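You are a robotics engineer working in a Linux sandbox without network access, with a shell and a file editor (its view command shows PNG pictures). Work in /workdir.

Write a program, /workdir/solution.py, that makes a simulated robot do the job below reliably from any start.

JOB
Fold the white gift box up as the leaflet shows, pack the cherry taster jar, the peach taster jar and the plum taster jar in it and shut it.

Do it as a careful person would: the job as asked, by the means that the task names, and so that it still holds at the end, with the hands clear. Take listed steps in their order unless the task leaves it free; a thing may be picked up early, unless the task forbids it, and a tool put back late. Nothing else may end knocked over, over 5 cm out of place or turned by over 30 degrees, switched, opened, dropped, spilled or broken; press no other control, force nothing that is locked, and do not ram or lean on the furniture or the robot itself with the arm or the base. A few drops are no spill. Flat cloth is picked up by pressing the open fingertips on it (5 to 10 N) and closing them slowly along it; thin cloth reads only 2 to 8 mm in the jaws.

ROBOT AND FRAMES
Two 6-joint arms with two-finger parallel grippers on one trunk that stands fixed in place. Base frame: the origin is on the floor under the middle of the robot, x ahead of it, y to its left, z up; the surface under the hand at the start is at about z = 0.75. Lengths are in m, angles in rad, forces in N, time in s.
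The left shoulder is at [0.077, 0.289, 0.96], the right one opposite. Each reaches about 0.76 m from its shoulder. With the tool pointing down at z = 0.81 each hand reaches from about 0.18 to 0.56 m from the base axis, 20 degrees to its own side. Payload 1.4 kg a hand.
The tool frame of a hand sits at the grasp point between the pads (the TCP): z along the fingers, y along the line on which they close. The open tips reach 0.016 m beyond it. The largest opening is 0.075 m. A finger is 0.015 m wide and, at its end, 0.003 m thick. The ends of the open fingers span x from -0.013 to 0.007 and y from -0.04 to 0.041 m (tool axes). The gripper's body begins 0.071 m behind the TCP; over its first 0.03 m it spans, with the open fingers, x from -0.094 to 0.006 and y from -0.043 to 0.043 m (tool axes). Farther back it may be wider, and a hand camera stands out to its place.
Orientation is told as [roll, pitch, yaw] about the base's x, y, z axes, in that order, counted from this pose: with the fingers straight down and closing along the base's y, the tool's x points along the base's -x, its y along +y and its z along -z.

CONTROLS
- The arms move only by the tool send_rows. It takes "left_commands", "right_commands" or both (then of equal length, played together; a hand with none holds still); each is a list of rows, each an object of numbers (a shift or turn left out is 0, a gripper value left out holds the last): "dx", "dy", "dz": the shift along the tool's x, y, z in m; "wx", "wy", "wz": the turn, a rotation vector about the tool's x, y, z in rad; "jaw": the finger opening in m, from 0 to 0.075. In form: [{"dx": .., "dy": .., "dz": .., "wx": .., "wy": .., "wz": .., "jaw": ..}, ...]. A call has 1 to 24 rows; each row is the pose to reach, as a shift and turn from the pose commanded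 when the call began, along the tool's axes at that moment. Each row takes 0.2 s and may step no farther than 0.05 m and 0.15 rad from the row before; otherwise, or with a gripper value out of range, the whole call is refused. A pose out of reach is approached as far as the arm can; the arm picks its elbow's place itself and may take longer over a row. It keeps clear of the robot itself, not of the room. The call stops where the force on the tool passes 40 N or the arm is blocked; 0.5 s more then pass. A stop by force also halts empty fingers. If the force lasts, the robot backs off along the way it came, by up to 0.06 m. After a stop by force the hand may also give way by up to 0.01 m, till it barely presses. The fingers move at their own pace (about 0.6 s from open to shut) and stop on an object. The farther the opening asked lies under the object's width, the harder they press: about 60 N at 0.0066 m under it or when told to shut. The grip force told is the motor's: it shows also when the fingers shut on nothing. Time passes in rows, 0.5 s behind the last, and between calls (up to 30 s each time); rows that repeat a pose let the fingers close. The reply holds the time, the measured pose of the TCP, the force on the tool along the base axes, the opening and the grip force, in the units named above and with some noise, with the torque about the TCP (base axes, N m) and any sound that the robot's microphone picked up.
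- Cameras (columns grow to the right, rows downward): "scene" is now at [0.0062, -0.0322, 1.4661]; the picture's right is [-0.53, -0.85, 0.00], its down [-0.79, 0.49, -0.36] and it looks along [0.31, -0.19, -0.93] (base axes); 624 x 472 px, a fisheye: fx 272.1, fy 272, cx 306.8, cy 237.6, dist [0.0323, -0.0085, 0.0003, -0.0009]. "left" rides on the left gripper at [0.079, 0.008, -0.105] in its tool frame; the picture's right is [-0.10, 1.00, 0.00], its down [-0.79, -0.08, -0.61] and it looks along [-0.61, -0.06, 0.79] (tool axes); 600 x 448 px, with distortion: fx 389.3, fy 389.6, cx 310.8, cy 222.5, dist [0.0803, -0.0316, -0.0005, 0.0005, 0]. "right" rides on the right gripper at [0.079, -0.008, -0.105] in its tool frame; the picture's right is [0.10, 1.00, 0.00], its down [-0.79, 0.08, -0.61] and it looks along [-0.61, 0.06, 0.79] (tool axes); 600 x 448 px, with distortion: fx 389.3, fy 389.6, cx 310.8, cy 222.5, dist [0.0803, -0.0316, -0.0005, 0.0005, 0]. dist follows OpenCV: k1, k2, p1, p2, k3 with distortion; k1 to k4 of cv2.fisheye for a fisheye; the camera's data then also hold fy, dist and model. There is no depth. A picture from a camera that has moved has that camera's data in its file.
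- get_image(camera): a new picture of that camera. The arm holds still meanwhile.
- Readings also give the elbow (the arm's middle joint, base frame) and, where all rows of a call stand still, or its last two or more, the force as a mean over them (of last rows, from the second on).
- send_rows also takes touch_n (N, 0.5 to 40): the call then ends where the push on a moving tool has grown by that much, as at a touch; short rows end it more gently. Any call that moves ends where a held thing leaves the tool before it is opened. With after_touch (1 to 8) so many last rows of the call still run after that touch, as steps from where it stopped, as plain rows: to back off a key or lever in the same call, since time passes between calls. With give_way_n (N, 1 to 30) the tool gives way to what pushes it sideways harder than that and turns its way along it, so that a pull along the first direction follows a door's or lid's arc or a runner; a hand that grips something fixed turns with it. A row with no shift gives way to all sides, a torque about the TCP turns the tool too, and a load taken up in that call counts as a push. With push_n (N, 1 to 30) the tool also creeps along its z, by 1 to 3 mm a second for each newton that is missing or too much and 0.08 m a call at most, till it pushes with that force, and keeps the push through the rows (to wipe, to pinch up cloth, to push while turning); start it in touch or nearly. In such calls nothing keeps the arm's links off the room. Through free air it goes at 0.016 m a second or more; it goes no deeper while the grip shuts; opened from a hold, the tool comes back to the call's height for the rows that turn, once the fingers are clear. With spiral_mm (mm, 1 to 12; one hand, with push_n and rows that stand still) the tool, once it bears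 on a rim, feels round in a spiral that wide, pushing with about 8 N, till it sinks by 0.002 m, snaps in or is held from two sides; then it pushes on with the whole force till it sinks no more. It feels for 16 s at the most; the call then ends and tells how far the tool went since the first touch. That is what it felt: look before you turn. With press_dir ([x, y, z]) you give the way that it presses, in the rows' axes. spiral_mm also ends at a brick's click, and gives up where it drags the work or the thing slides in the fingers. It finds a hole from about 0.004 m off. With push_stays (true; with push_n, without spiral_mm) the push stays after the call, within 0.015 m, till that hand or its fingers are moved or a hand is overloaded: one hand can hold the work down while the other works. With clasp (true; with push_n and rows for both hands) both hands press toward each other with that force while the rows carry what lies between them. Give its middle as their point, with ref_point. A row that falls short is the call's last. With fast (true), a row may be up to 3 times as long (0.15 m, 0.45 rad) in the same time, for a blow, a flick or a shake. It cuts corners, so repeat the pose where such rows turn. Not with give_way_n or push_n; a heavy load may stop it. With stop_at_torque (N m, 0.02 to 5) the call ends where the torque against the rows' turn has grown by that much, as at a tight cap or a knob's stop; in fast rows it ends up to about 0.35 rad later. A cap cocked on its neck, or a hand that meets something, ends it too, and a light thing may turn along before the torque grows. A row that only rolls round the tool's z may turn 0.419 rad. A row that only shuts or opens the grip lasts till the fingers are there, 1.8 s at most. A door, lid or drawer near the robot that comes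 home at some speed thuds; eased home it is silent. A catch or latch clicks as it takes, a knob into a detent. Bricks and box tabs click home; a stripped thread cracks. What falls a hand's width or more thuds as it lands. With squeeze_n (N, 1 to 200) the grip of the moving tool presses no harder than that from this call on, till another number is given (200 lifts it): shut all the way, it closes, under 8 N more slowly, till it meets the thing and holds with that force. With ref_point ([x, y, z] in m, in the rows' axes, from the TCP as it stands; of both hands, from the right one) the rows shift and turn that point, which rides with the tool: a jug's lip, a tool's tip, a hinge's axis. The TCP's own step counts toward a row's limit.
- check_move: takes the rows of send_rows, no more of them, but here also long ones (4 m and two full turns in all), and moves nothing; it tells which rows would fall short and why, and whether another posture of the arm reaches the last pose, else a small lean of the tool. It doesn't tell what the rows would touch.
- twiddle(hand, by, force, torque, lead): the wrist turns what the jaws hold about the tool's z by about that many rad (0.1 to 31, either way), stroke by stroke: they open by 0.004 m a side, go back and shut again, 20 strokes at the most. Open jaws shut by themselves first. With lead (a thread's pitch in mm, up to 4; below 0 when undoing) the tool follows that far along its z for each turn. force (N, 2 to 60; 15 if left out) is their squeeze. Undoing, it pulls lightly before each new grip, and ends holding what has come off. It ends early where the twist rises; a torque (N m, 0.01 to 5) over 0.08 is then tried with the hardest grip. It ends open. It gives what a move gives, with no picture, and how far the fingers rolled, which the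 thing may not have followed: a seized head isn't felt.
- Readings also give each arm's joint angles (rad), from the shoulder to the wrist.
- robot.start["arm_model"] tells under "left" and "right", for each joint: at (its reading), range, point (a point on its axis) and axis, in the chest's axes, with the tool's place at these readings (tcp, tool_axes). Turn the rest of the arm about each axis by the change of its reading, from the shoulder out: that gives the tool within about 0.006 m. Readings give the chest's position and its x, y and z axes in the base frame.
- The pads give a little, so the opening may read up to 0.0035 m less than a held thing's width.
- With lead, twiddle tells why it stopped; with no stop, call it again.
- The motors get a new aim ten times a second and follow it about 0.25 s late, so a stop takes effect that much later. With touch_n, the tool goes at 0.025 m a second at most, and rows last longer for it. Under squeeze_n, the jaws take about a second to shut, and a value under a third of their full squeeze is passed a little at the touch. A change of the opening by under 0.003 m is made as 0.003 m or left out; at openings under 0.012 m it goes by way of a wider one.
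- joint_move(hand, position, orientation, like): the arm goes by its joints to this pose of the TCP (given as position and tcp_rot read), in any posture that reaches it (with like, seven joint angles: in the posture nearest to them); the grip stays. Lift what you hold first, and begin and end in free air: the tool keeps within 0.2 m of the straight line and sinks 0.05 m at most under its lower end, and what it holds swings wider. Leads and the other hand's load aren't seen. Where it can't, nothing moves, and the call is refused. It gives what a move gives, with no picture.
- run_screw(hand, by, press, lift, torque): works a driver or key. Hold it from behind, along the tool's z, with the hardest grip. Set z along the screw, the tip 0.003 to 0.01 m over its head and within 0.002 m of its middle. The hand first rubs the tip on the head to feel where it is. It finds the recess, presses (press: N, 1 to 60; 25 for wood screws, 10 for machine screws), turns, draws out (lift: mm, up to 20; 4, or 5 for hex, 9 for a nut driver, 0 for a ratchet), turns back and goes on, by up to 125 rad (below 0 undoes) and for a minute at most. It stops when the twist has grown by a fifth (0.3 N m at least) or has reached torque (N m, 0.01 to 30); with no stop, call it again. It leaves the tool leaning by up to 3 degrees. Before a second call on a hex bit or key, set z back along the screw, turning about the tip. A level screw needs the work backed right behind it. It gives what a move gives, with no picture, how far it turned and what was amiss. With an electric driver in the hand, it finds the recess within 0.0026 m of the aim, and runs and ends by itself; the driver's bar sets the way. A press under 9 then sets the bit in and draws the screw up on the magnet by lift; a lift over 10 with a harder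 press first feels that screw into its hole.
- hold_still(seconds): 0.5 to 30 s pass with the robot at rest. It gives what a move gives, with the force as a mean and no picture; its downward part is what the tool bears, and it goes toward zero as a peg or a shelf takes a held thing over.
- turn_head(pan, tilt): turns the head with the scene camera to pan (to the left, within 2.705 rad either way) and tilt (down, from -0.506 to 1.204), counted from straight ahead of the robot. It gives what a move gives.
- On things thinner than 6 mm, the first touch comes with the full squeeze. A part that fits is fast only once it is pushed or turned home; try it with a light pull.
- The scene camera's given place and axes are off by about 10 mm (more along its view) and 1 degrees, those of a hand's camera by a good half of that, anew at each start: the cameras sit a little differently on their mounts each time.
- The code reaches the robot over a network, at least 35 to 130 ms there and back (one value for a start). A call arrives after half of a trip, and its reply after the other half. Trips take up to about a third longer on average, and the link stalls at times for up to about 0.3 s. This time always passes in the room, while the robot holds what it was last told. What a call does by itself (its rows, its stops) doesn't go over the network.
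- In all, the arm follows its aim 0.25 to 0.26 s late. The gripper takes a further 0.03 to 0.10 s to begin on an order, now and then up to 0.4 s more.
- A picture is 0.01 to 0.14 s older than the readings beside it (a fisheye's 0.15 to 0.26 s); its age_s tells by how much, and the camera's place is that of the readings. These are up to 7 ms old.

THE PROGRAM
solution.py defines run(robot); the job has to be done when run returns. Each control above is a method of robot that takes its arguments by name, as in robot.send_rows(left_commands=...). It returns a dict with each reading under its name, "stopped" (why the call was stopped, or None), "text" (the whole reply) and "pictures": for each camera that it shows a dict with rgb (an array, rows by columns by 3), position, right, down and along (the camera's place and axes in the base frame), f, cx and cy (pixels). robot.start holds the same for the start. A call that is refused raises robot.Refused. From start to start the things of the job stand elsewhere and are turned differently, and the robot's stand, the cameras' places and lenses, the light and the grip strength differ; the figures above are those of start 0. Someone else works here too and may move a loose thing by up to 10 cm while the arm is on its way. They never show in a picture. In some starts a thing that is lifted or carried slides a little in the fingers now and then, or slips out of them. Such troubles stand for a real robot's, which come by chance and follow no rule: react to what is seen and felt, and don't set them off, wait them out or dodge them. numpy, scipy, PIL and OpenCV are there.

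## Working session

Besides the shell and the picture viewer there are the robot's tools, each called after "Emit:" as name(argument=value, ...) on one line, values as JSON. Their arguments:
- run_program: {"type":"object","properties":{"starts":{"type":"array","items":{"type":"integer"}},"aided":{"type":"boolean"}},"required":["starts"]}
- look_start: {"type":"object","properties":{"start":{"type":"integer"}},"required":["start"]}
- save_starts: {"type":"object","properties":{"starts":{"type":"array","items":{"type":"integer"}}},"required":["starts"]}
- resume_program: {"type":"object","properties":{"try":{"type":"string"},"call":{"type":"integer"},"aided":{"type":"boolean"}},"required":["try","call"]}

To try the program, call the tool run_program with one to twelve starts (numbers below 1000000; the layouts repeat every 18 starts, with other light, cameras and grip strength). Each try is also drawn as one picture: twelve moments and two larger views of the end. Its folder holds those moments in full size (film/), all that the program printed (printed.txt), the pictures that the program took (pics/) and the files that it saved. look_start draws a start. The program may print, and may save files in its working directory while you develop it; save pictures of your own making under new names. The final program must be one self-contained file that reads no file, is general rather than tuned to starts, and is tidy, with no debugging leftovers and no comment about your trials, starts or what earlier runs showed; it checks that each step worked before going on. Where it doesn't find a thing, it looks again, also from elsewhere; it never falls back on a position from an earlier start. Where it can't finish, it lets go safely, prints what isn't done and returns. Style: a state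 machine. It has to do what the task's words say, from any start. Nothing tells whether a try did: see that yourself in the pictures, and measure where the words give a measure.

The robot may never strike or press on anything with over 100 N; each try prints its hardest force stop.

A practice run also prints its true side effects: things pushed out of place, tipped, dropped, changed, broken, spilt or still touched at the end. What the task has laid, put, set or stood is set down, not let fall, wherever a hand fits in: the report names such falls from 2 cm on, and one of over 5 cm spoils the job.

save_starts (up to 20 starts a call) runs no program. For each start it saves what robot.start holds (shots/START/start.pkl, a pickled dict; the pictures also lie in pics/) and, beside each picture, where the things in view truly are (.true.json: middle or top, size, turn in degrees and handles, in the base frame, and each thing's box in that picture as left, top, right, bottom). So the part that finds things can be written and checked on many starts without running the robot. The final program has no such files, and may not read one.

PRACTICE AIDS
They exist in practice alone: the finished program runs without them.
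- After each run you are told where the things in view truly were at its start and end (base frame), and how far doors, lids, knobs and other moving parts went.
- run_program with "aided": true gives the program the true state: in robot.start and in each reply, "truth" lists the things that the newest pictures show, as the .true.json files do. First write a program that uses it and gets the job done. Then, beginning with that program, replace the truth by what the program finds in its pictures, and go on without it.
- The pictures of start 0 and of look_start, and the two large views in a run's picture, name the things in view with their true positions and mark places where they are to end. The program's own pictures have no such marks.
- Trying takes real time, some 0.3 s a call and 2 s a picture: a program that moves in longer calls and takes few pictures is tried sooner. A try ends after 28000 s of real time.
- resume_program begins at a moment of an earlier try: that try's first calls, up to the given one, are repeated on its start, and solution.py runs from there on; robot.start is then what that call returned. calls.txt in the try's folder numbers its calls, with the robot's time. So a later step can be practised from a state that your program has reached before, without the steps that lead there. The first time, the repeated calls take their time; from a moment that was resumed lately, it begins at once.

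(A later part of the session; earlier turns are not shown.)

```bash
cd /workdir && cat src/step.py src/jobs.py; cat tools/joint.py; cat /tmp/joint.txt
```

```text
# ---------------------------------------------------------------- planning a step for one or two hands

class Key:
    """A pose of a hand in the frame of the box's seat, for many candidate plans at once.

    Keys are played by stage; those of two hands in the same stage are played together.
    """

    def __init__(self, stage, T, jaw, box, force=np.zeros(3), touched=(), depth=30 * MM, torque=np.zeros(3), gap=None,
                 speed=0.1, rest=0, **options):
        self.stage, self.T, self.jaw, self.box, self.touched, self.depth = stage, T, jaw, box, touched, depth
        self.force, self.torque = (np.broadcast_to(v, T.shape[:-2] + (3,)) for v in (force, torque))
        self.gap, self.fixed = np.broadcast_to(jaw if gap is None else gap, T.shape[:-2]), False
        self.pace = dict(speed=speed, rest=rest, **options)

    def load(self, seat):
        return np.concatenate([rotate(seat, self.force), rotate(seat, self.torque)], -1)


def moments(all_keys):
    """The keys in their order; each moment tells for the hands that move which of their keys they go to."""
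    order = []
    for stage in sorted({key.stage for keys in all_keys for key in keys}):
        lists = [[(hand, i) for i, key in enumerate(keys) if key.stage == stage] for hand, keys in enumerate(all_keys)]
        order += [dict(pairs) for pairs in zip(*filter(None, lists))]
    return order


class Job:
    """What the hands do in one step, the holding hand first, and the search for the details of their motions.

    A plan is a row of numbers: those of each motion, then the x, y and yaw of the box's seat.
    """

    def __init__(self, cell, *motions):
        self.cell, self.motions = cell, motions
        self.lo, self.hi = np.array([b for m in motions for b in m.bounds], float).T
        self.cuts = np.cumsum([len(m.bounds) for m in motions])

    def keys(self, x):
        """The keys of one plan, or without repetitions those of many."""
        all_keys = [m.keys(*part) for m, part in zip(self.motions, np.split(x.T, self.cuts))]
        if x.ndim > 1:
            all_keys = [list(dict.fromkeys(keys)) for keys in all_keys]
        for key in all_keys[-1]:
            if key.fixed:
                key.T = inv(on_table(*x.T[-3:])) @ key.T
        return all_keys

    def reach(self, arm, seats, keys):
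        """An arm's joint angles at its keys, how far they give there, and the room that is left to its limits."""
        T, load = seats @ np.array([key.T for key in keys]), np.array([key.load(seats) for key in keys])
        q, leeway = arm.solve(T)
        levers = arm.levers(q)
        give = (levers * load[..., None, :]).sum(-1) / STIFFNESS
        lag, tips = norm((levers[..., :3] * give[..., None]).sum(-2)), apply(T, TIP)
        borne = np.where(tips[..., 2] < TABLE + 10 * MM, self.cell.inside_table(tips) / (8 * MM), 9)
        jumps = abs(np.diff(q, axis=0)).max(2) * np.array([[a.fixed == b.fixed] for a, b in zip(keys, keys[1:])])
        return q, give, np.vstack([leeway / 0.07, arm.leeway(q + give) / 0.07, (78 * MM - lag) / (7 * MM), borne, (1.3 - jumps) / 0.25]).T

    def rooms(self, arms, x):
        """All the room that plans leave, and what else speaks against them."""
        seats, all_keys = on_table(*x[:, -3:].T), self.keys(x)
        rooms, centres, now, seen = [], [], {}, set()
        for arm, keys in zip(arms, all_keys):
            q, give, room = self.reach(arm, seats, keys)
            centres.append(both_balls(arm, q, np.array([key.gap for key in keys]), give))
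            rooms += [room, room_around(centres[-1], self.cell.things).min(0)]
        for moment in moments(all_keys):
            for hand, i in moment.items():
                now[hand] = all_keys[hand][i], centres[hand][:, i]
            box = all_keys[hand][i].box or box
            for key, at in now.values():
                if (id(key.T), key.gap.flat[0], id(box)) not in seen:
                    rooms.append(room_at(at[0], box, seats, key.touched, key.depth))
                    seen.add((id(key.T), key.gap.flat[0], id(box)))
            if len(now) == 2:
                rooms.append(room_between(now[0][1], now[1][1]))
        flaws = self.motions[0].strain(*all_keys)
        for m, part in zip(self.motions, np.split(x.T, self.cuts)):
            flaws = flaws + m.flaws(*part)
            rooms += [np.transpose([room]) for room in m.rooms(*part)]
        return np.hstack(rooms), np.transpose(flaws)

    def shortfalls(self, arms, x):
        rooms, flaws = self.rooms(arms, x)
        return np.c_[lack(rooms), flaws, -flaws, self.cell.seat_lack(on_table(*x[:, -3:].T))]

    def guesses(self, arms, lo, hi, count):
        """Random plans that are within easy reach: for each of some seats the best few of many draws for each hand."""
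        seats = RANDOM.uniform(lo[-3:], hi[-3:], (400, 3))
        seats = seats[np.argsort(cost_of(self.cell.seat_lack(on_table(*seats.T))))[:40]]
        x = RANDOM.uniform(lo, hi, (1600, len(lo)))
        x[:, -3:] = np.repeat(seats, 40, 0)
        parts, total = [], 0
        for arm, keys, part in zip(arms, self.keys(x), np.split(x, self.cuts, 1)):
            cost = cost_of(lack(self.reach(arm, on_table(*x[:, -3:].T), keys)[2])).reshape(40, 40)
            best = (np.argsort(cost)[:, :5] + 40 * np.arange(40)[:, None]).ravel()
            parts.append(part[best])
            total = total + cost.ravel()[best]
        x = np.hstack(parts + [np.repeat(seats, 5, 0)])[np.argsort(total)[:100]]
        return x[np.argsort(cost_of(self.shortfalls(arms, x)))[:count]]

    def search(self, arms, place, span, rounds, first=None):
        """A plan for these arms, with the box's seat within a span of a place."""
        lo, hi = np.r_[self.lo, place - span], np.r_[self.hi, place + span]
        x = self.guesses(arms, lo, hi, rounds[0]) if first is None else [np.clip(first, lo, hi)]
        return Choice(self, arms, *descend(lambda x: self.shortfalls(arms, x), x, lo, hi, rounds))

    def best(self, places=None, span=np.zeros(3), effort=2):
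        """Search at each place with each arm in each part; search again while the best plan is cramped; then polish it."""
        rounds, arms = [5] * 3 + [3] * 3 + [1] * 3, self.cell.arms
        orders = [order for order in (arms, arms[::-1]) if all(arm.laden == m.laden for arm, m in zip(order, self.motions))]
        trials = [(order, np.array(place), span) for order in orders for place in places or [place_of(self.cell.box.seat())]]
        if not trials:
            raise Trouble("no hand is free")
        found = [self.search(*trial, rounds) for trial in trials]
        for _ in range(effort):
            first = min(found, key=lambda choice: choice.cost)
            for i in np.argsort([choice.cost for choice in found])[:2]:
                if first.room < 1 and found[i].cost < 4 * first.cost + 50:
                    found[i] = min(found[i], self.search(*trials[i], rounds), key=lambda choice: choice.cost)
        i = np.argmin([choice.cost for choice in found])
        return self.search(*trials[i], [1] * 8, found[i].x)


class Choice:
    """A job with its details settled."""

    def __init__(self, job, arms, x, cost):
        self.job, self.arms, self.x, self.cost = job, arms, x, cost
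        self.room = job.rooms(arms, x[None])[0].min()
        self.seat, self.keys = on_table(*x[-3:]), job.keys(x)
        self.good = self.room > 0.5 and cost < 40


LID_PARTS = ("lid", "tuck") + WINGS
ALONG_WALL = (-80, 80)


def pry_job(box):
    return Press(box, "back", ALONG_WALL, (60, 100), vec(0, -3, -21)), Pry(box, 10.5)


def raise_front_job(box):
    return (Press(box, "floor", ALONG_WALL, (-25, 10), vec(0, -2, -21)),
            Sweep(box, "front", [ALONG_WALL, (-105, -98)], [ALONG_WALL, (-102, -98)], 70, early=True))


def raise_back_job(box):
    return (Press(box, "floor", ALONG_WALL, (-30, 20), -20 * EZ),
            Sweep(box, "back", [(-100, 100), (170, 258)], [(-75, 75), (140, 250)], 110, touched=LID_PARTS))


def crease_back_job(box):
    stops = []
    for back, lid, along, down in ((80, 2, 0.7, 3), (105, 2, 1.3, 5), (130, 2, 0.8, 7.5), (153, -3, 0.3, 10), (125, 0, 0.5, 3), (90, 2, 0, 1)):
        state = box.flat().folded({"back": back, "lid": lid})
        stops.append((state, vec(0, -along, -down), state.spot("lid", 0, 126, 0), 12 * (down == 10)))
    return (Pinch(box, LID_PARTS, (-110, 110), (180, 210), (-np.pi, 0), stops),)


def crease_front_job(box):
    return (Press(box, "floor", ALONG_WALL, (15, 45), vec(0, -3.5, -21)),
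            Sweep(box, "front", [ALONG_WALL, (-105, -98)], [ALONG_WALL, (-99, -94)], 168, 2.2))


def ear_job(box, wall, side):
    return Press(box, "floor", ALONG_WALL, (-35, 35), -20 * EZ), Stroke(box, (wall + " ear", side), 160)


def pinch_front(box, states, downs, xs=(-72, 72)):
    stops = [(state, -down * EZ, None, 0) for state, down in zip(states, downs)]
    return (Pinch(box, ("front",), xs, (-92, -80), (0.6, np.pi - 0.6), stops),)


def move_job(box, stops):
    """Take the box through some seats: a flat one is dragged, a limp one lifted, a stiff one slid."""
    flat = box.flat()
    if box["back"] < 35:
        return Drag(box, stops), Drag(box, stops)
    if min(box["outer", 1], box["outer", -1]) > 80:
        return pinch_front(box, [flat.at(stop) for stop in stops], [0.5] * len(stops))
    states = [flat.at(raised(stop, 28 * MM)) for stop in stops]
    if box["front"] < 60:
        states = [(state, 0 * EZ, None, 0) for state in states] + [(flat.at(stops[-1]), -EZ, None, 0)]
        return (Pinch(box, LID_PARTS, (-110, 110), (150, 250), (-np.pi, 0), states),)
    states += [flat.at(stops[-1]).folded({"front": a}) for a in (90, 86)]
    return pinch_front(box, states, [0] * len(stops) + [1.5, 1.5])


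def tilt_job(box, side):
    outer = ("outer", side)
    angles = list(np.linspace(box[outer], 62, 4)[1:]) + [30]
    states = [box.folded({outer: a, "front": 86}).flat(outer) for a in angles] + [box.folded({outer: 30, "front": a}).flat() for a in (90, 86)]
    return pinch_front(box, states, [3.5, 4, 4.5, 1, 1, 1], sorted((side * 25, side * 72)))


def roll_job(box, side):
    held = lambda back, lid: box.flat().folded({"back": back, "lid": lid})
    stops = [(held(88, 8), vec(0, -0.5, -2), None, 0), (held(90, -3), vec(0, -2.2, -14), None, 0)]
    return Pinch(box, LID_PARTS, sorted((-side * 80, side * 10)), (135, 197), (-np.pi, 0), stops, holds=True), Roll(held(90, -8), side)


def press_side(box, side, force, ys=(-30, 30)):
    return Press(box, ("top", side), (side * 158.5,) * 2, ys, -force * EZ, lying=False)


def wing_job(box, side):
    wing, flat = ("wing", side), box.flat()
    stops = [(flat.folded({wing: a}), -1.5 * EZ, None, 10 * (a > 110)) for a in (40, 80, 115, 70) if a > min(box[wing], 65)]
    ways = sorted((-np.pi / 2, -np.pi / 2 - side * 1.9))
    return press_side(box, -side, 12), Pinch(box, (wing,), sorted((side * 102, side * 122)), (150, 185), ways, stops)


def tuck_job(box, most=72):
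    stops = []
    for lid, tuck in ((13, 20), (16, 45), (16, most), (7, 0.6 * most)):
        state = box.flat().folded({"lid": lid, "tuck": tuck})
        stops += [(state, -3 * (lid > 10) * EZ, None, 10 * (tuck == most))] * int(tuck > min(box["tuck"], 40))
    return (Pinch(box, ("tuck",), (-68, 68), (228, 254), (-np.pi, 0), stops),)


def crimp_tuck_job(box):
    return (Crimp(box, "tuck"),)


def crimp_wing_job(box, side):
    return press_side(box, -side, 19, (-15, 15)), Crimp(box, ("wing", side), 159 if box["wing", side] < 72 else 165)


def shut_job(box):
    return (Shut(box),)
# joint seats for groups of steps: joint.py group y
exec(open('/workdir/tools/common.py').read())
c=cell_from(sorted(glob.glob('/workdir/runs/073_start2/cp*.pkl'))[0]); c.tray=None; c.jars={}; c.leaflet=None
for a in c.arms: a.error=Arm.USUAL.copy()
c.inside_table=lambda pts: pts[...,0]-0.17
c.seat_lack=lambda seats,*a: np.zeros((len(seats),1))
def B(lying='floor',**k):
    names={short(p.name):p.name for p in PANELS[1:]}
    return Box(np.eye(4)).folded({names[n]:v for n,v in k.items()}).flat(lying)
W=dict(F=86,B=75,rfe=-42,lfe=-42,rbe=-9,lbe=-9); E=dict(F=86,B=69,rfe=92,lfe=92,rbe=85,lbe=88); R=dict(F=90,B=90,rfe=89,lfe=89,rbe=89,lbe=89,rO=90,rT=86,rI=94)
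S=dict(R,lO=90,lT=86,lI=94); T=dict(S,rW=68,lW=68); U=dict(T,L=8,TK=68)
J=dict(pry=lambda:pry_job(B()),rf=lambda:raise_front_job(B('back',B=8)),rb=lambda:raise_back_job(B('back',B=9,F=38)),cf=lambda:crease_front_job(B(B=48,F=32)),
 cb=lambda:crease_back_job(B(B=48,F=87,rfe=-42,lfe=-42)),
 rfe=lambda:ear_job(B(**W),'front',1),rbe=lambda:ear_job(B(**dict(W,rfe=92)),'back',1),lfe=lambda:ear_job(B(**dict(E,lfe=-42,lbe=-9)),'front',-1),lbe=lambda:ear_job(B(**dict(E,lbe=-9)),'back',-1),
 tr=lambda:tilt_job(B(**E),1),tl=lambda:tilt_job(B(**E,rO=22),-1),
 rr=lambda:roll_job(B(**E,rO=22,lO=22),1),rl=lambda:roll_job(B(**R,lO=22),-1),
 rw=lambda:wing_job(B(**S),1),lw=lambda:wing_job(B(**S,rW=68),-1),tk=lambda:tuck_job(B(**T)),ct=lambda:crimp_tuck_job(B(**T,L=8,TK=38)),
 cr=lambda:crimp_wing_job(B(**U),1),cl=lambda:crimp_wing_job(B(**dict(U,rW=86)),-1),sh=lambda:shut_job(B(**dict(U,rW=86,lW=86))))
def joint(names,place,span):
    chs=[Job(c,*J[n]()).best([place],np.array([0.02,min(0.02,span[1]),0.15]),0) for n in names]
    cuts=np.cumsum([len(ch.x)-3 for ch in chs])
    def short_(x): return np.hstack([ch.job.shortfalls(ch.arms,np.c_[p,x[:,-3:]]) for ch,p in zip(chs,np.split(x,cuts,1))])
    x=np.concatenate([ch.x[:-3] for ch in chs]+[np.mean([ch.x[-3:] for ch in chs],0)])
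    lo=np.concatenate([ch.job.lo for ch in chs]+[place-span]); hi=np.concatenate([ch.job.hi for ch in chs]+[place+span])
    x,cost=descend(short_,[x],lo,hi,[1]*10)
    res=[Choice(ch.job,ch.arms,np.r_[p,x[-3:]],0) for ch,p in zip(chs,np.split(x,cuts))]
    return '%5.0f (%.2f %.2f %4d) '%(cost,*x[-3:-1],wrap(x[-1])/DEG)+' '.join('%s:%s%.1f'%(n,r.arms[0].side[0],r.room) for n,r in zip(names,res)),cost
if __name__=='__main__' and len(sys.argv)>1:
    for spec in sys.argv[1:]:
        names,ys,yaws=spec.split(':'); print(spec,flush=True)
        for y in map(float,ys.split(',')):
            for yaw in (range(-165,180,30) if yaws=='all' else map(float,yaws.split(','))):
                t,cost=joint(names.split(','),np.array([0.41,y,yaw*DEG]),np.array([0.09,0.0,0.3]))
                if cost<150: print(t,flush=True)
rb:0.06,0.12,0.18:all
pry,rf,rb,cf:0.05,0.09,0.13:25,-130
cb:0.06,0.12,0.18:all
rfe,rbe:0.1,0.16:all
lfe,lbe:0.1,0.16:all
```

```bash
cd /workdir && cat src/track.py; cat tools/looktest.py tools/common.py
```

```text
# ---------------------------------------------------------------- following the box in pictures

def edge_samples(step=5 * MM):
    """Points along the panels' outlines: panel, place, outward normal and whether the edge is cut."""
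    rows = []
    for k, p in enumerate(PANELS):
        corners = p.outline
        sense = np.sign(cv2.contourArea(corners.astype(np.float32), True))
        for i, (a, b) in enumerate(zip(corners, np.roll(corners, -1, 0))):
            length = np.linalg.norm(b - a)
            n = int(length / step + 0.2)
            for t in (np.arange(n) + 0.5) / max(n, 1):
                rows.append((k, *(a + t * (b - a)), *(sense * np.array([b[1] - a[1], a[0] - b[0]]) / length), i not in p.creases))
    rows = np.array(rows, float)
    return rows[:, 0].astype(int), rows[:, 1:3], rows[:, 3:5], rows[:, 5] > 0


def lineage():
    """Which creases move which panel."""
    moves = np.zeros((len(PANELS), len(PANELS)), bool)
    for k, p in enumerate(PANELS[1:], 1):
        moves[k] = moves[INDEX[p.parent]]
        moves[k, k] = True
    return moves


EDGE_PANEL, EDGE_POINT, EDGE_NORMAL, EDGE_CUT = edge_samples()
MOVES = lineage()


def first_hit(frames, eye, pts):
    """For rays from the eye through points: the nearest panel met, and how far along (1 is at the point)."""
    nearest, which = np.full(len(pts), np.inf), np.full(len(pts), -1)
    for k, (p, F) in enumerate(zip(PANELS, frames)):
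        origin, rays = (eye - F[:3, 3]) @ F[:3, :3], (pts - eye) @ F[:3, :3]
        level = CARD if origin[2] > CARD / 2 else 0.0
        t = (level - origin[2]) / np.where(abs(rays[:, 2]) < 1e-9, 1e-9, rays[:, 2])
        hit = (t > 0) & (t < nearest) & (p.beyond((origin + rays * t[:, None]).T) < 0)
        nearest[hit], which[hit] = t[hit], k
    return nearest, which


def visible_edges(box, view, T):
    """The edge points that a camera at T should show: panel, place, outward and lengthwise direction, and if the ground is darker."""
    frames = box.frames
    eye = T[:3, 3]
    R, p = frames[EDGE_PANEL, :3, :3], frames[EDGE_PANEL, :3, 3]
    height = ((eye - p) * R[:, :, 2]).sum(1) - CARD / 2
    X = np.einsum("nij,nj->ni", R, np.c_[EDGE_POINT, CARD * (height > 0)]) + p
    N = np.einsum("nij,nj->ni", R[:, :, :2], EDGE_NORMAL)
    to_eye = eye - X
    distance = np.linalg.norm(to_eye, axis=1)
    px = view.project(X, T)
    ok = (px > 4).all(1) & (px < view.size - 5).all(1) & (to_eye @ T[:3, 2] < -0.5 * distance * (not view.fisheye) - 0.02)
    ok[ok] = first_hit(frames, eye, X[ok] - N[ok] * 0.3 * MM)[0] > 1 - 2.5 * MM / distance[ok]
    k, X, N, cut, distance, height = EDGE_PANEL[ok], X[ok], N[ok], EDGE_CUT[ok], distance[ok], height[ok]
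    facing = ((eye - X) * N).sum(1) / distance
    sideways = N + (X - eye) / distance[:, None] * facing[:, None]
    sideways /= np.linalg.norm(sideways, axis=1, keepdims=True) + 1e-9
    behind = first_hit(frames, eye, X + sideways * 2.5 * MM)[1]
    strong = (abs(height) / distance > 0.15) & ((behind < 0) | (cut & (facing > 0.3)))
    return [v[strong | cut] for v in (k, X, N, np.cross(frames[k, :3, 2], N), strong)]


class Sight:
    """A picture made ready for finding the card's edges."""

    def __init__(self, view, T, balls):
        self.view, self.T = view, T
        rgb = cv2.GaussianBlur(view.rgb.astype(np.float32), (0, 0), 0.7)
        self.pale = np.log(rgb[..., 2] + 12)
        self.hidden = np.zeros(self.pale.shape, np.float32)
        centres = apply(inv(T), balls[:, :3])
        ring = np.linspace(0, 2 * np.pi, 12, endpoint=False)
        for c, r in zip(centres, balls[:, 3] + 3 * MM):
            if c[2] > 0.3 * norm(c) and norm(c) > 1.2 * r:
                u = unit(np.cross(c, EX))
                rim = c + r * (np.outer(np.cos(ring), u) + np.outer(np.sin(ring), np.cross(unit(c), u)))
                cv2.fillConvexPoly(self.hidden, np.clip(view.pixels(rim), -2000, 2000).astype(np.int32), 1)

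    def profiles(self, px, normals, offsets, strong):
        """How much each place along the normals looks like the end of a white face, or like any edge where none is expected to be strong."""
        at = (px[:, None] + normals[:, None] * offsets[:, None]).astype(np.float32)
        step = normals[:, None].astype(np.float32) * 0.8
        grab = lambda img, p: cv2.remap(img, p[..., 0], p[..., 1], cv2.INTER_LINEAR, borderMode=cv2.BORDER_REPLICATE)
        drop = grab(self.pale, at - step) - grab(self.pale, at + step)
        drop[~strong] = abs(drop[~strong])
        peak = (drop >= np.roll(drop, 1, 1)) & (drop > np.roll(drop, -1, 1))
        peak[:, [0, -1]] = False
        return np.clip((drop - 0.05) / 0.15, 0, 1) * peak * (grab(self.hidden, at) < 0.5)


def edge_rows(box, sight, T, faint=False):
    """The edge points that a picture should show: panel, place, pixel, outward normal there, and its slope in space."""
    k, X, N, along, strong = visible_edges(box, sight.view, T)
    px = sight.view.project(X, T)
    seen = (sight.hidden[px[:, 1].astype(int), px[:, 0].astype(int)] < 0.5) & (strong | faint)
    k, X, N, along, strong, px = (v[seen] for v in (k, X, N, along, strong, px))
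    D = np.moveaxis(sight.view.project(X + 1e-4 * np.eye(3)[:, None], T) - px, 0, -1) / 1e-4
    normals = unit(np.einsum("nij,nj->ni", D, along)[:, ::-1] * [1, -1])
    G = np.einsum("ni,nij->nj", normals, D)
    sign = np.sign((G * N).sum(1))[:, None]
    return k, X, px, normals * sign, G * sign, strong


def edge_matches(box, sight):
    """For each edge point that a picture should show, how well it does."""
    _, _, px, normals, _, strong = edge_rows(box, sight, sight.T, faint=True)
    offsets = np.arange(-6, 6.1)
    return (sight.profiles(px, normals, offsets, strong) * np.exp(-0.5 * (offsets / 3) ** 2)).max(1) if len(px) else np.zeros(0)


def skew_rows(G, X):
    """Rows of the Jacobian for a small turn about the origin and a shift."""
    return np.c_[np.cross(X, G), G]


def fit(box, sights, pose_sd, angle_sd, camera_sd, reach=(24, 12, 6, 3, 2)):
    """Fit the box and the cameras' poses to the edges in some pictures, each held to its prior by a spread."""
    n = len(PANELS)
    sd = np.r_[pose_sd, angle_sd, np.concatenate(camera_sd)] + 1e-7
    x = np.zeros(len(sd))

    def state(x):
        eyes = [nudged(sight.T, c) for sight, c in zip(sights, x[6 + n:].reshape(-1, 6))]
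        return Box(nudged(box.T, x[:6]), box.angles + x[6:6 + n]), eyes

    for span in reach:
        now, eyes = state(x)
        frames = now.frames
        pivots = np.array([apply(F, p.pivot) for F, p in zip(frames, PANELS)])
        axes = np.array([F[:3, :3] @ p.axis for F, p in zip(frames, PANELS)])
        offsets = np.arange(-2 * span - 1, 2 * span + 1.1, 0.25 if span < 4 else 0.5)
        rows, votes, panels = [], [], []
        for i, (sight, T) in enumerate(zip(sights, eyes)):
            k, X, px, normals, G, strong = edge_rows(now, sight, T)
            if not len(k):
                continue
            J = np.zeros((len(k), len(x)))
            J[:, :6] = skew_rows(G, X - now.T[:3, 3])
            J[:, 6:6 + n] = (np.cross(axes[None], X[:, None] - pivots[None]) * G[:, None]).sum(2) * MOVES[k]
            J[:, 6 + n + 6 * i:12 + n + 6 * i] = -skew_rows(G, X - T[:3, 3])
            rows.append(J * sd)
            votes.append(sight.profiles(px, normals, offsets, strong))
            panels.append(k)
        if not rows:
            return Fit(box, [sight.T for sight in sights], np.diag(sd ** 2), np.zeros(n), np.zeros(n))
        J, V, k = np.vstack(rows), np.vstack(votes), np.concatenate(panels)
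        step = np.zeros(len(x))
        for width in span * np.array([1, 1, 0.8, 0.6, 0.5, 0.4, 0.4]):
            w = V * np.exp(-0.5 * ((offsets - (J @ step)[:, None]) / width) ** 2)
            total = w.sum(1)
            weight = total / (total + 0.15) / (1.5 ** 2 + width ** 2)
            H = (J.T * weight) @ J + np.eye(len(x))
            step = np.linalg.solve(H, J.T @ (weight * (w @ offsets) / (total + 1e-9)) - x / sd)
        x = x + step * sd
    now, eyes = state(x)
    matched = total > 0.3
    return Fit(now, eyes, np.linalg.inv(H) * np.outer(sd, sd), np.bincount(k, minlength=n), np.bincount(k[matched], minlength=n))


class Fit:
    def __init__(self, box, cameras, cov, expected, found):
        self.box, self.cameras, self.cov, self.expected, self.found = box, cameras, cov, expected, found
        self.share = found.sum() / max(expected.sum(), 1)

    def shows(self, name):
        """Whether enough was seen of what a crease moves."""
        moved = MOVES[:, INDEX[name]]
        return self.found[moved].sum() > max(5, 0.45 * self.expected[moved].sum())
# replay saved looks: looktest.py RUN START [-m]
exec(open('/workdir/tools/common.py').read())
def true_seat_box(d,gauge):
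    tb=d['truth']; return tb.at(shifted(tb.T,np.r_[gauge,0]))
def replay(run,st,show=None):
    pal={True:Palette(),False:Palette()}; gauge=None; bad=n=0
    files=sorted(glob.glob(f'/workdir/runs/{run}_start{st}/look*.pkl')+glob.glob(f'/workdir/runs/{run}_start{st}/moved*.pkl'),key=lambda g:int(re.findall(r'\d+',os.path.basename(g))[0]))
    for f in files:
        d=load_look(f); name=os.path.basename(f)[:-4]; tb=d['truth']
        if int(re.findall(r'\d+',name)[0])>LAST.get((run,st),1e9): break
        mk=lambda: [Shape(s,d['cell'].bare,pal[s.view.fisheye]) for s in d['sights']]
        if gauge is None:
            if name[0]=='m' or abs(wrap(heading(d['got'][0])-heading(tb.T)))>0.03: continue
            gauge=d['got'][0][:2,3]-tb.T[:2,3]
            for sh in mk(): sh.teach(Box(*d['got']))
        shapes=mk(); t=time.time()
        err=lambda b: (norm(b.T[:2,3]-tb.T[:2,3]-gauge)*1000,abs(wrap(heading(b.T)-heading(tb.T)))/DEG)
        if name[0]=='m':
            b=displaced(shapes,d['expected']); e0=err(d['expected']); e=err(b or d['expected'])
            if e[0]>12 or e[1]>5 or (b and e0[0]<6 and e0[1]<2): print(st,name,'was %.0f/%.0f'%e0,'now %.0f/%.0f'%e,b is not None,len(shapes))
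            continue
        if d['lost'] or err(d['expected'])[0]>70: 
            if 'L' not in OPT: continue
        r=locate(shapes,d['expected'],d['spread'],[Box(np.eye(4),a) for a in d['others']],d['lost']); n+=1
        hid=lambda p: isinstance(p.name,tuple) and 'ear' in p.name[0] and tb['outer',p.name[1]]>80
        off=['%s%+d'%(short(p.name),v) for p,v in zip(PANELS,(r.box.angles-tb.angles)/DEG) if abs(v)>8 and not hid(p)]
        if off or err(r.box)[0]>5 or r.share<0.62: bad+=1; print(st,name,'sh%.2f'%r.share,'%.0f/%.0f'%err(r.box),*off,'t%.0f'%(time.time()-t),flush=True)
        if r.share>0.62:
            for sh in shapes: sh.teach(r.box)
        if show and name in show:
            ims=[]
            for sh in shapes:
                v=np.clip(sh.votes,-1,1); ims+=[cv2.resize(overlay(sh.sight.view,r.box,sh.sight.T),(520,390)),cv2.resize(np.stack([np.clip(-v,0,1)*160,np.clip(v,0,1)*255,0*v],-1).astype(np.uint8),(520,390))]
            save(tile(ims[::2]+ims[1::2],3)); return
    print('==',st,bad,'of',n)
LAST={('073',1):1210,('073',2):620,('073',3):420,('073',11):760}
OPT=os.environ.get('OPT','')
if __name__=='__main__' and len(sys.argv)>2:
    for st in sys.argv[2].split(','): replay(sys.argv[1],int(st),sys.argv[3:])
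import sys,pickle,json,glob,os
for _f in ('kin','cam','geo','track','look','find','plan','rig','step','motions','jobs','cal','cell','main','dbg'): exec(open(f'/workdir/src/{_f}.py').read())
np.set_printoptions(precision=3,suppress=True,linewidth=200)
def start(s): return pickle.load(open(f'/workdir/shots/{s}/start.pkl','rb'))
from PIL import Image
def loadpic(f):
    d=json.load(open(f.replace('.png','.json'))); d['rgb']=np.array(Image.open(f).convert('RGB')); return View(d)
def save(img,f='view/a.png'): Image.fromarray(img).save('/workdir/'+f)
def tile(ims,cols=3,scale=1):
    h=max(i.shape[0] for i in ims); w=max(i.shape[1] for i in ims); cols=min(cols,len(ims))
    M=np.zeros((h*((len(ims)+cols-1)//cols),w*cols,3),np.uint8)
    for i,im in enumerate(ims): M[h*(i//cols):h*(i//cols)+im.shape[0],w*(i%cols):w*(i%cols)+im.shape[1]]=im
    return M if scale==1 else cv2.resize(M,None,fx=scale,fy=scale,interpolation=cv2.INTER_AREA if scale<1 else cv2.INTER_CUBIC)
def overlay(v,box,T,im=None,col=(0,255,0),text=''):
    im=v.rgb.copy() if im is None else im
    k,X=visible_edges(box,v,T)[:2]
    if len(k):
        for p in v.project(X,T): cv2.circle(im,(int(round(p[0]*4)),int(round(p[1]*4))),4,col,-1,cv2.LINE_AA,2)
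    cv2.putText(im,text,(3,14),0,0.5,(255,255,0),1)
    return im
exec(open('/workdir/tools/fake.py').read())
def cell_from(f,cls=None):
    d=pickle.load(open(f,'rb')); fk=Fake(0)
    for k,v in zip(('left','right'),d['arms']): fk.T[k]=v[3]; fk.gap[k]=v[4]
    return restore(fk,d,cls)
def load_sight(d,T,hidden):
    v=View.__new__(View); v.__dict__.update(d); s=Sight(v,T,np.zeros((0,4))); s.hidden=hidden.astype(np.float32); return s
def load_look(f):
    d=pickle.load(open(f,'rb')); sights=[]
    for v,T,h in d['sights']:
        v=dict(v,rgb=cv2.imdecode(v['rgb'],1)); sights.append(load_sight(v,T,np.frombuffer(zlib.decompress(h),bool).reshape(v['rgb'].shape[:2])))
    run=os.path.dirname(f); n=int(re.findall(r'\d+',os.path.basename(f))[0])
    cps=sorted(glob.glob(run+'/cp*.pkl'),key=lambda g:abs(int(re.findall(r'\d+',os.path.basename(g))[0])-n))
    d['cell']=cell_from(cps[0]); d['sights']=sights; d['expected']=Box(*d['expected']); TRUE.clear(); TRUE.update(d['true']); d['truth']=true_box()
    return d
def numbered(pat): return sorted(glob.glob(pat),key=lambda g:(os.path.dirname(g),int(re.findall(r'\d+',os.path.basename(g))[0])))
```

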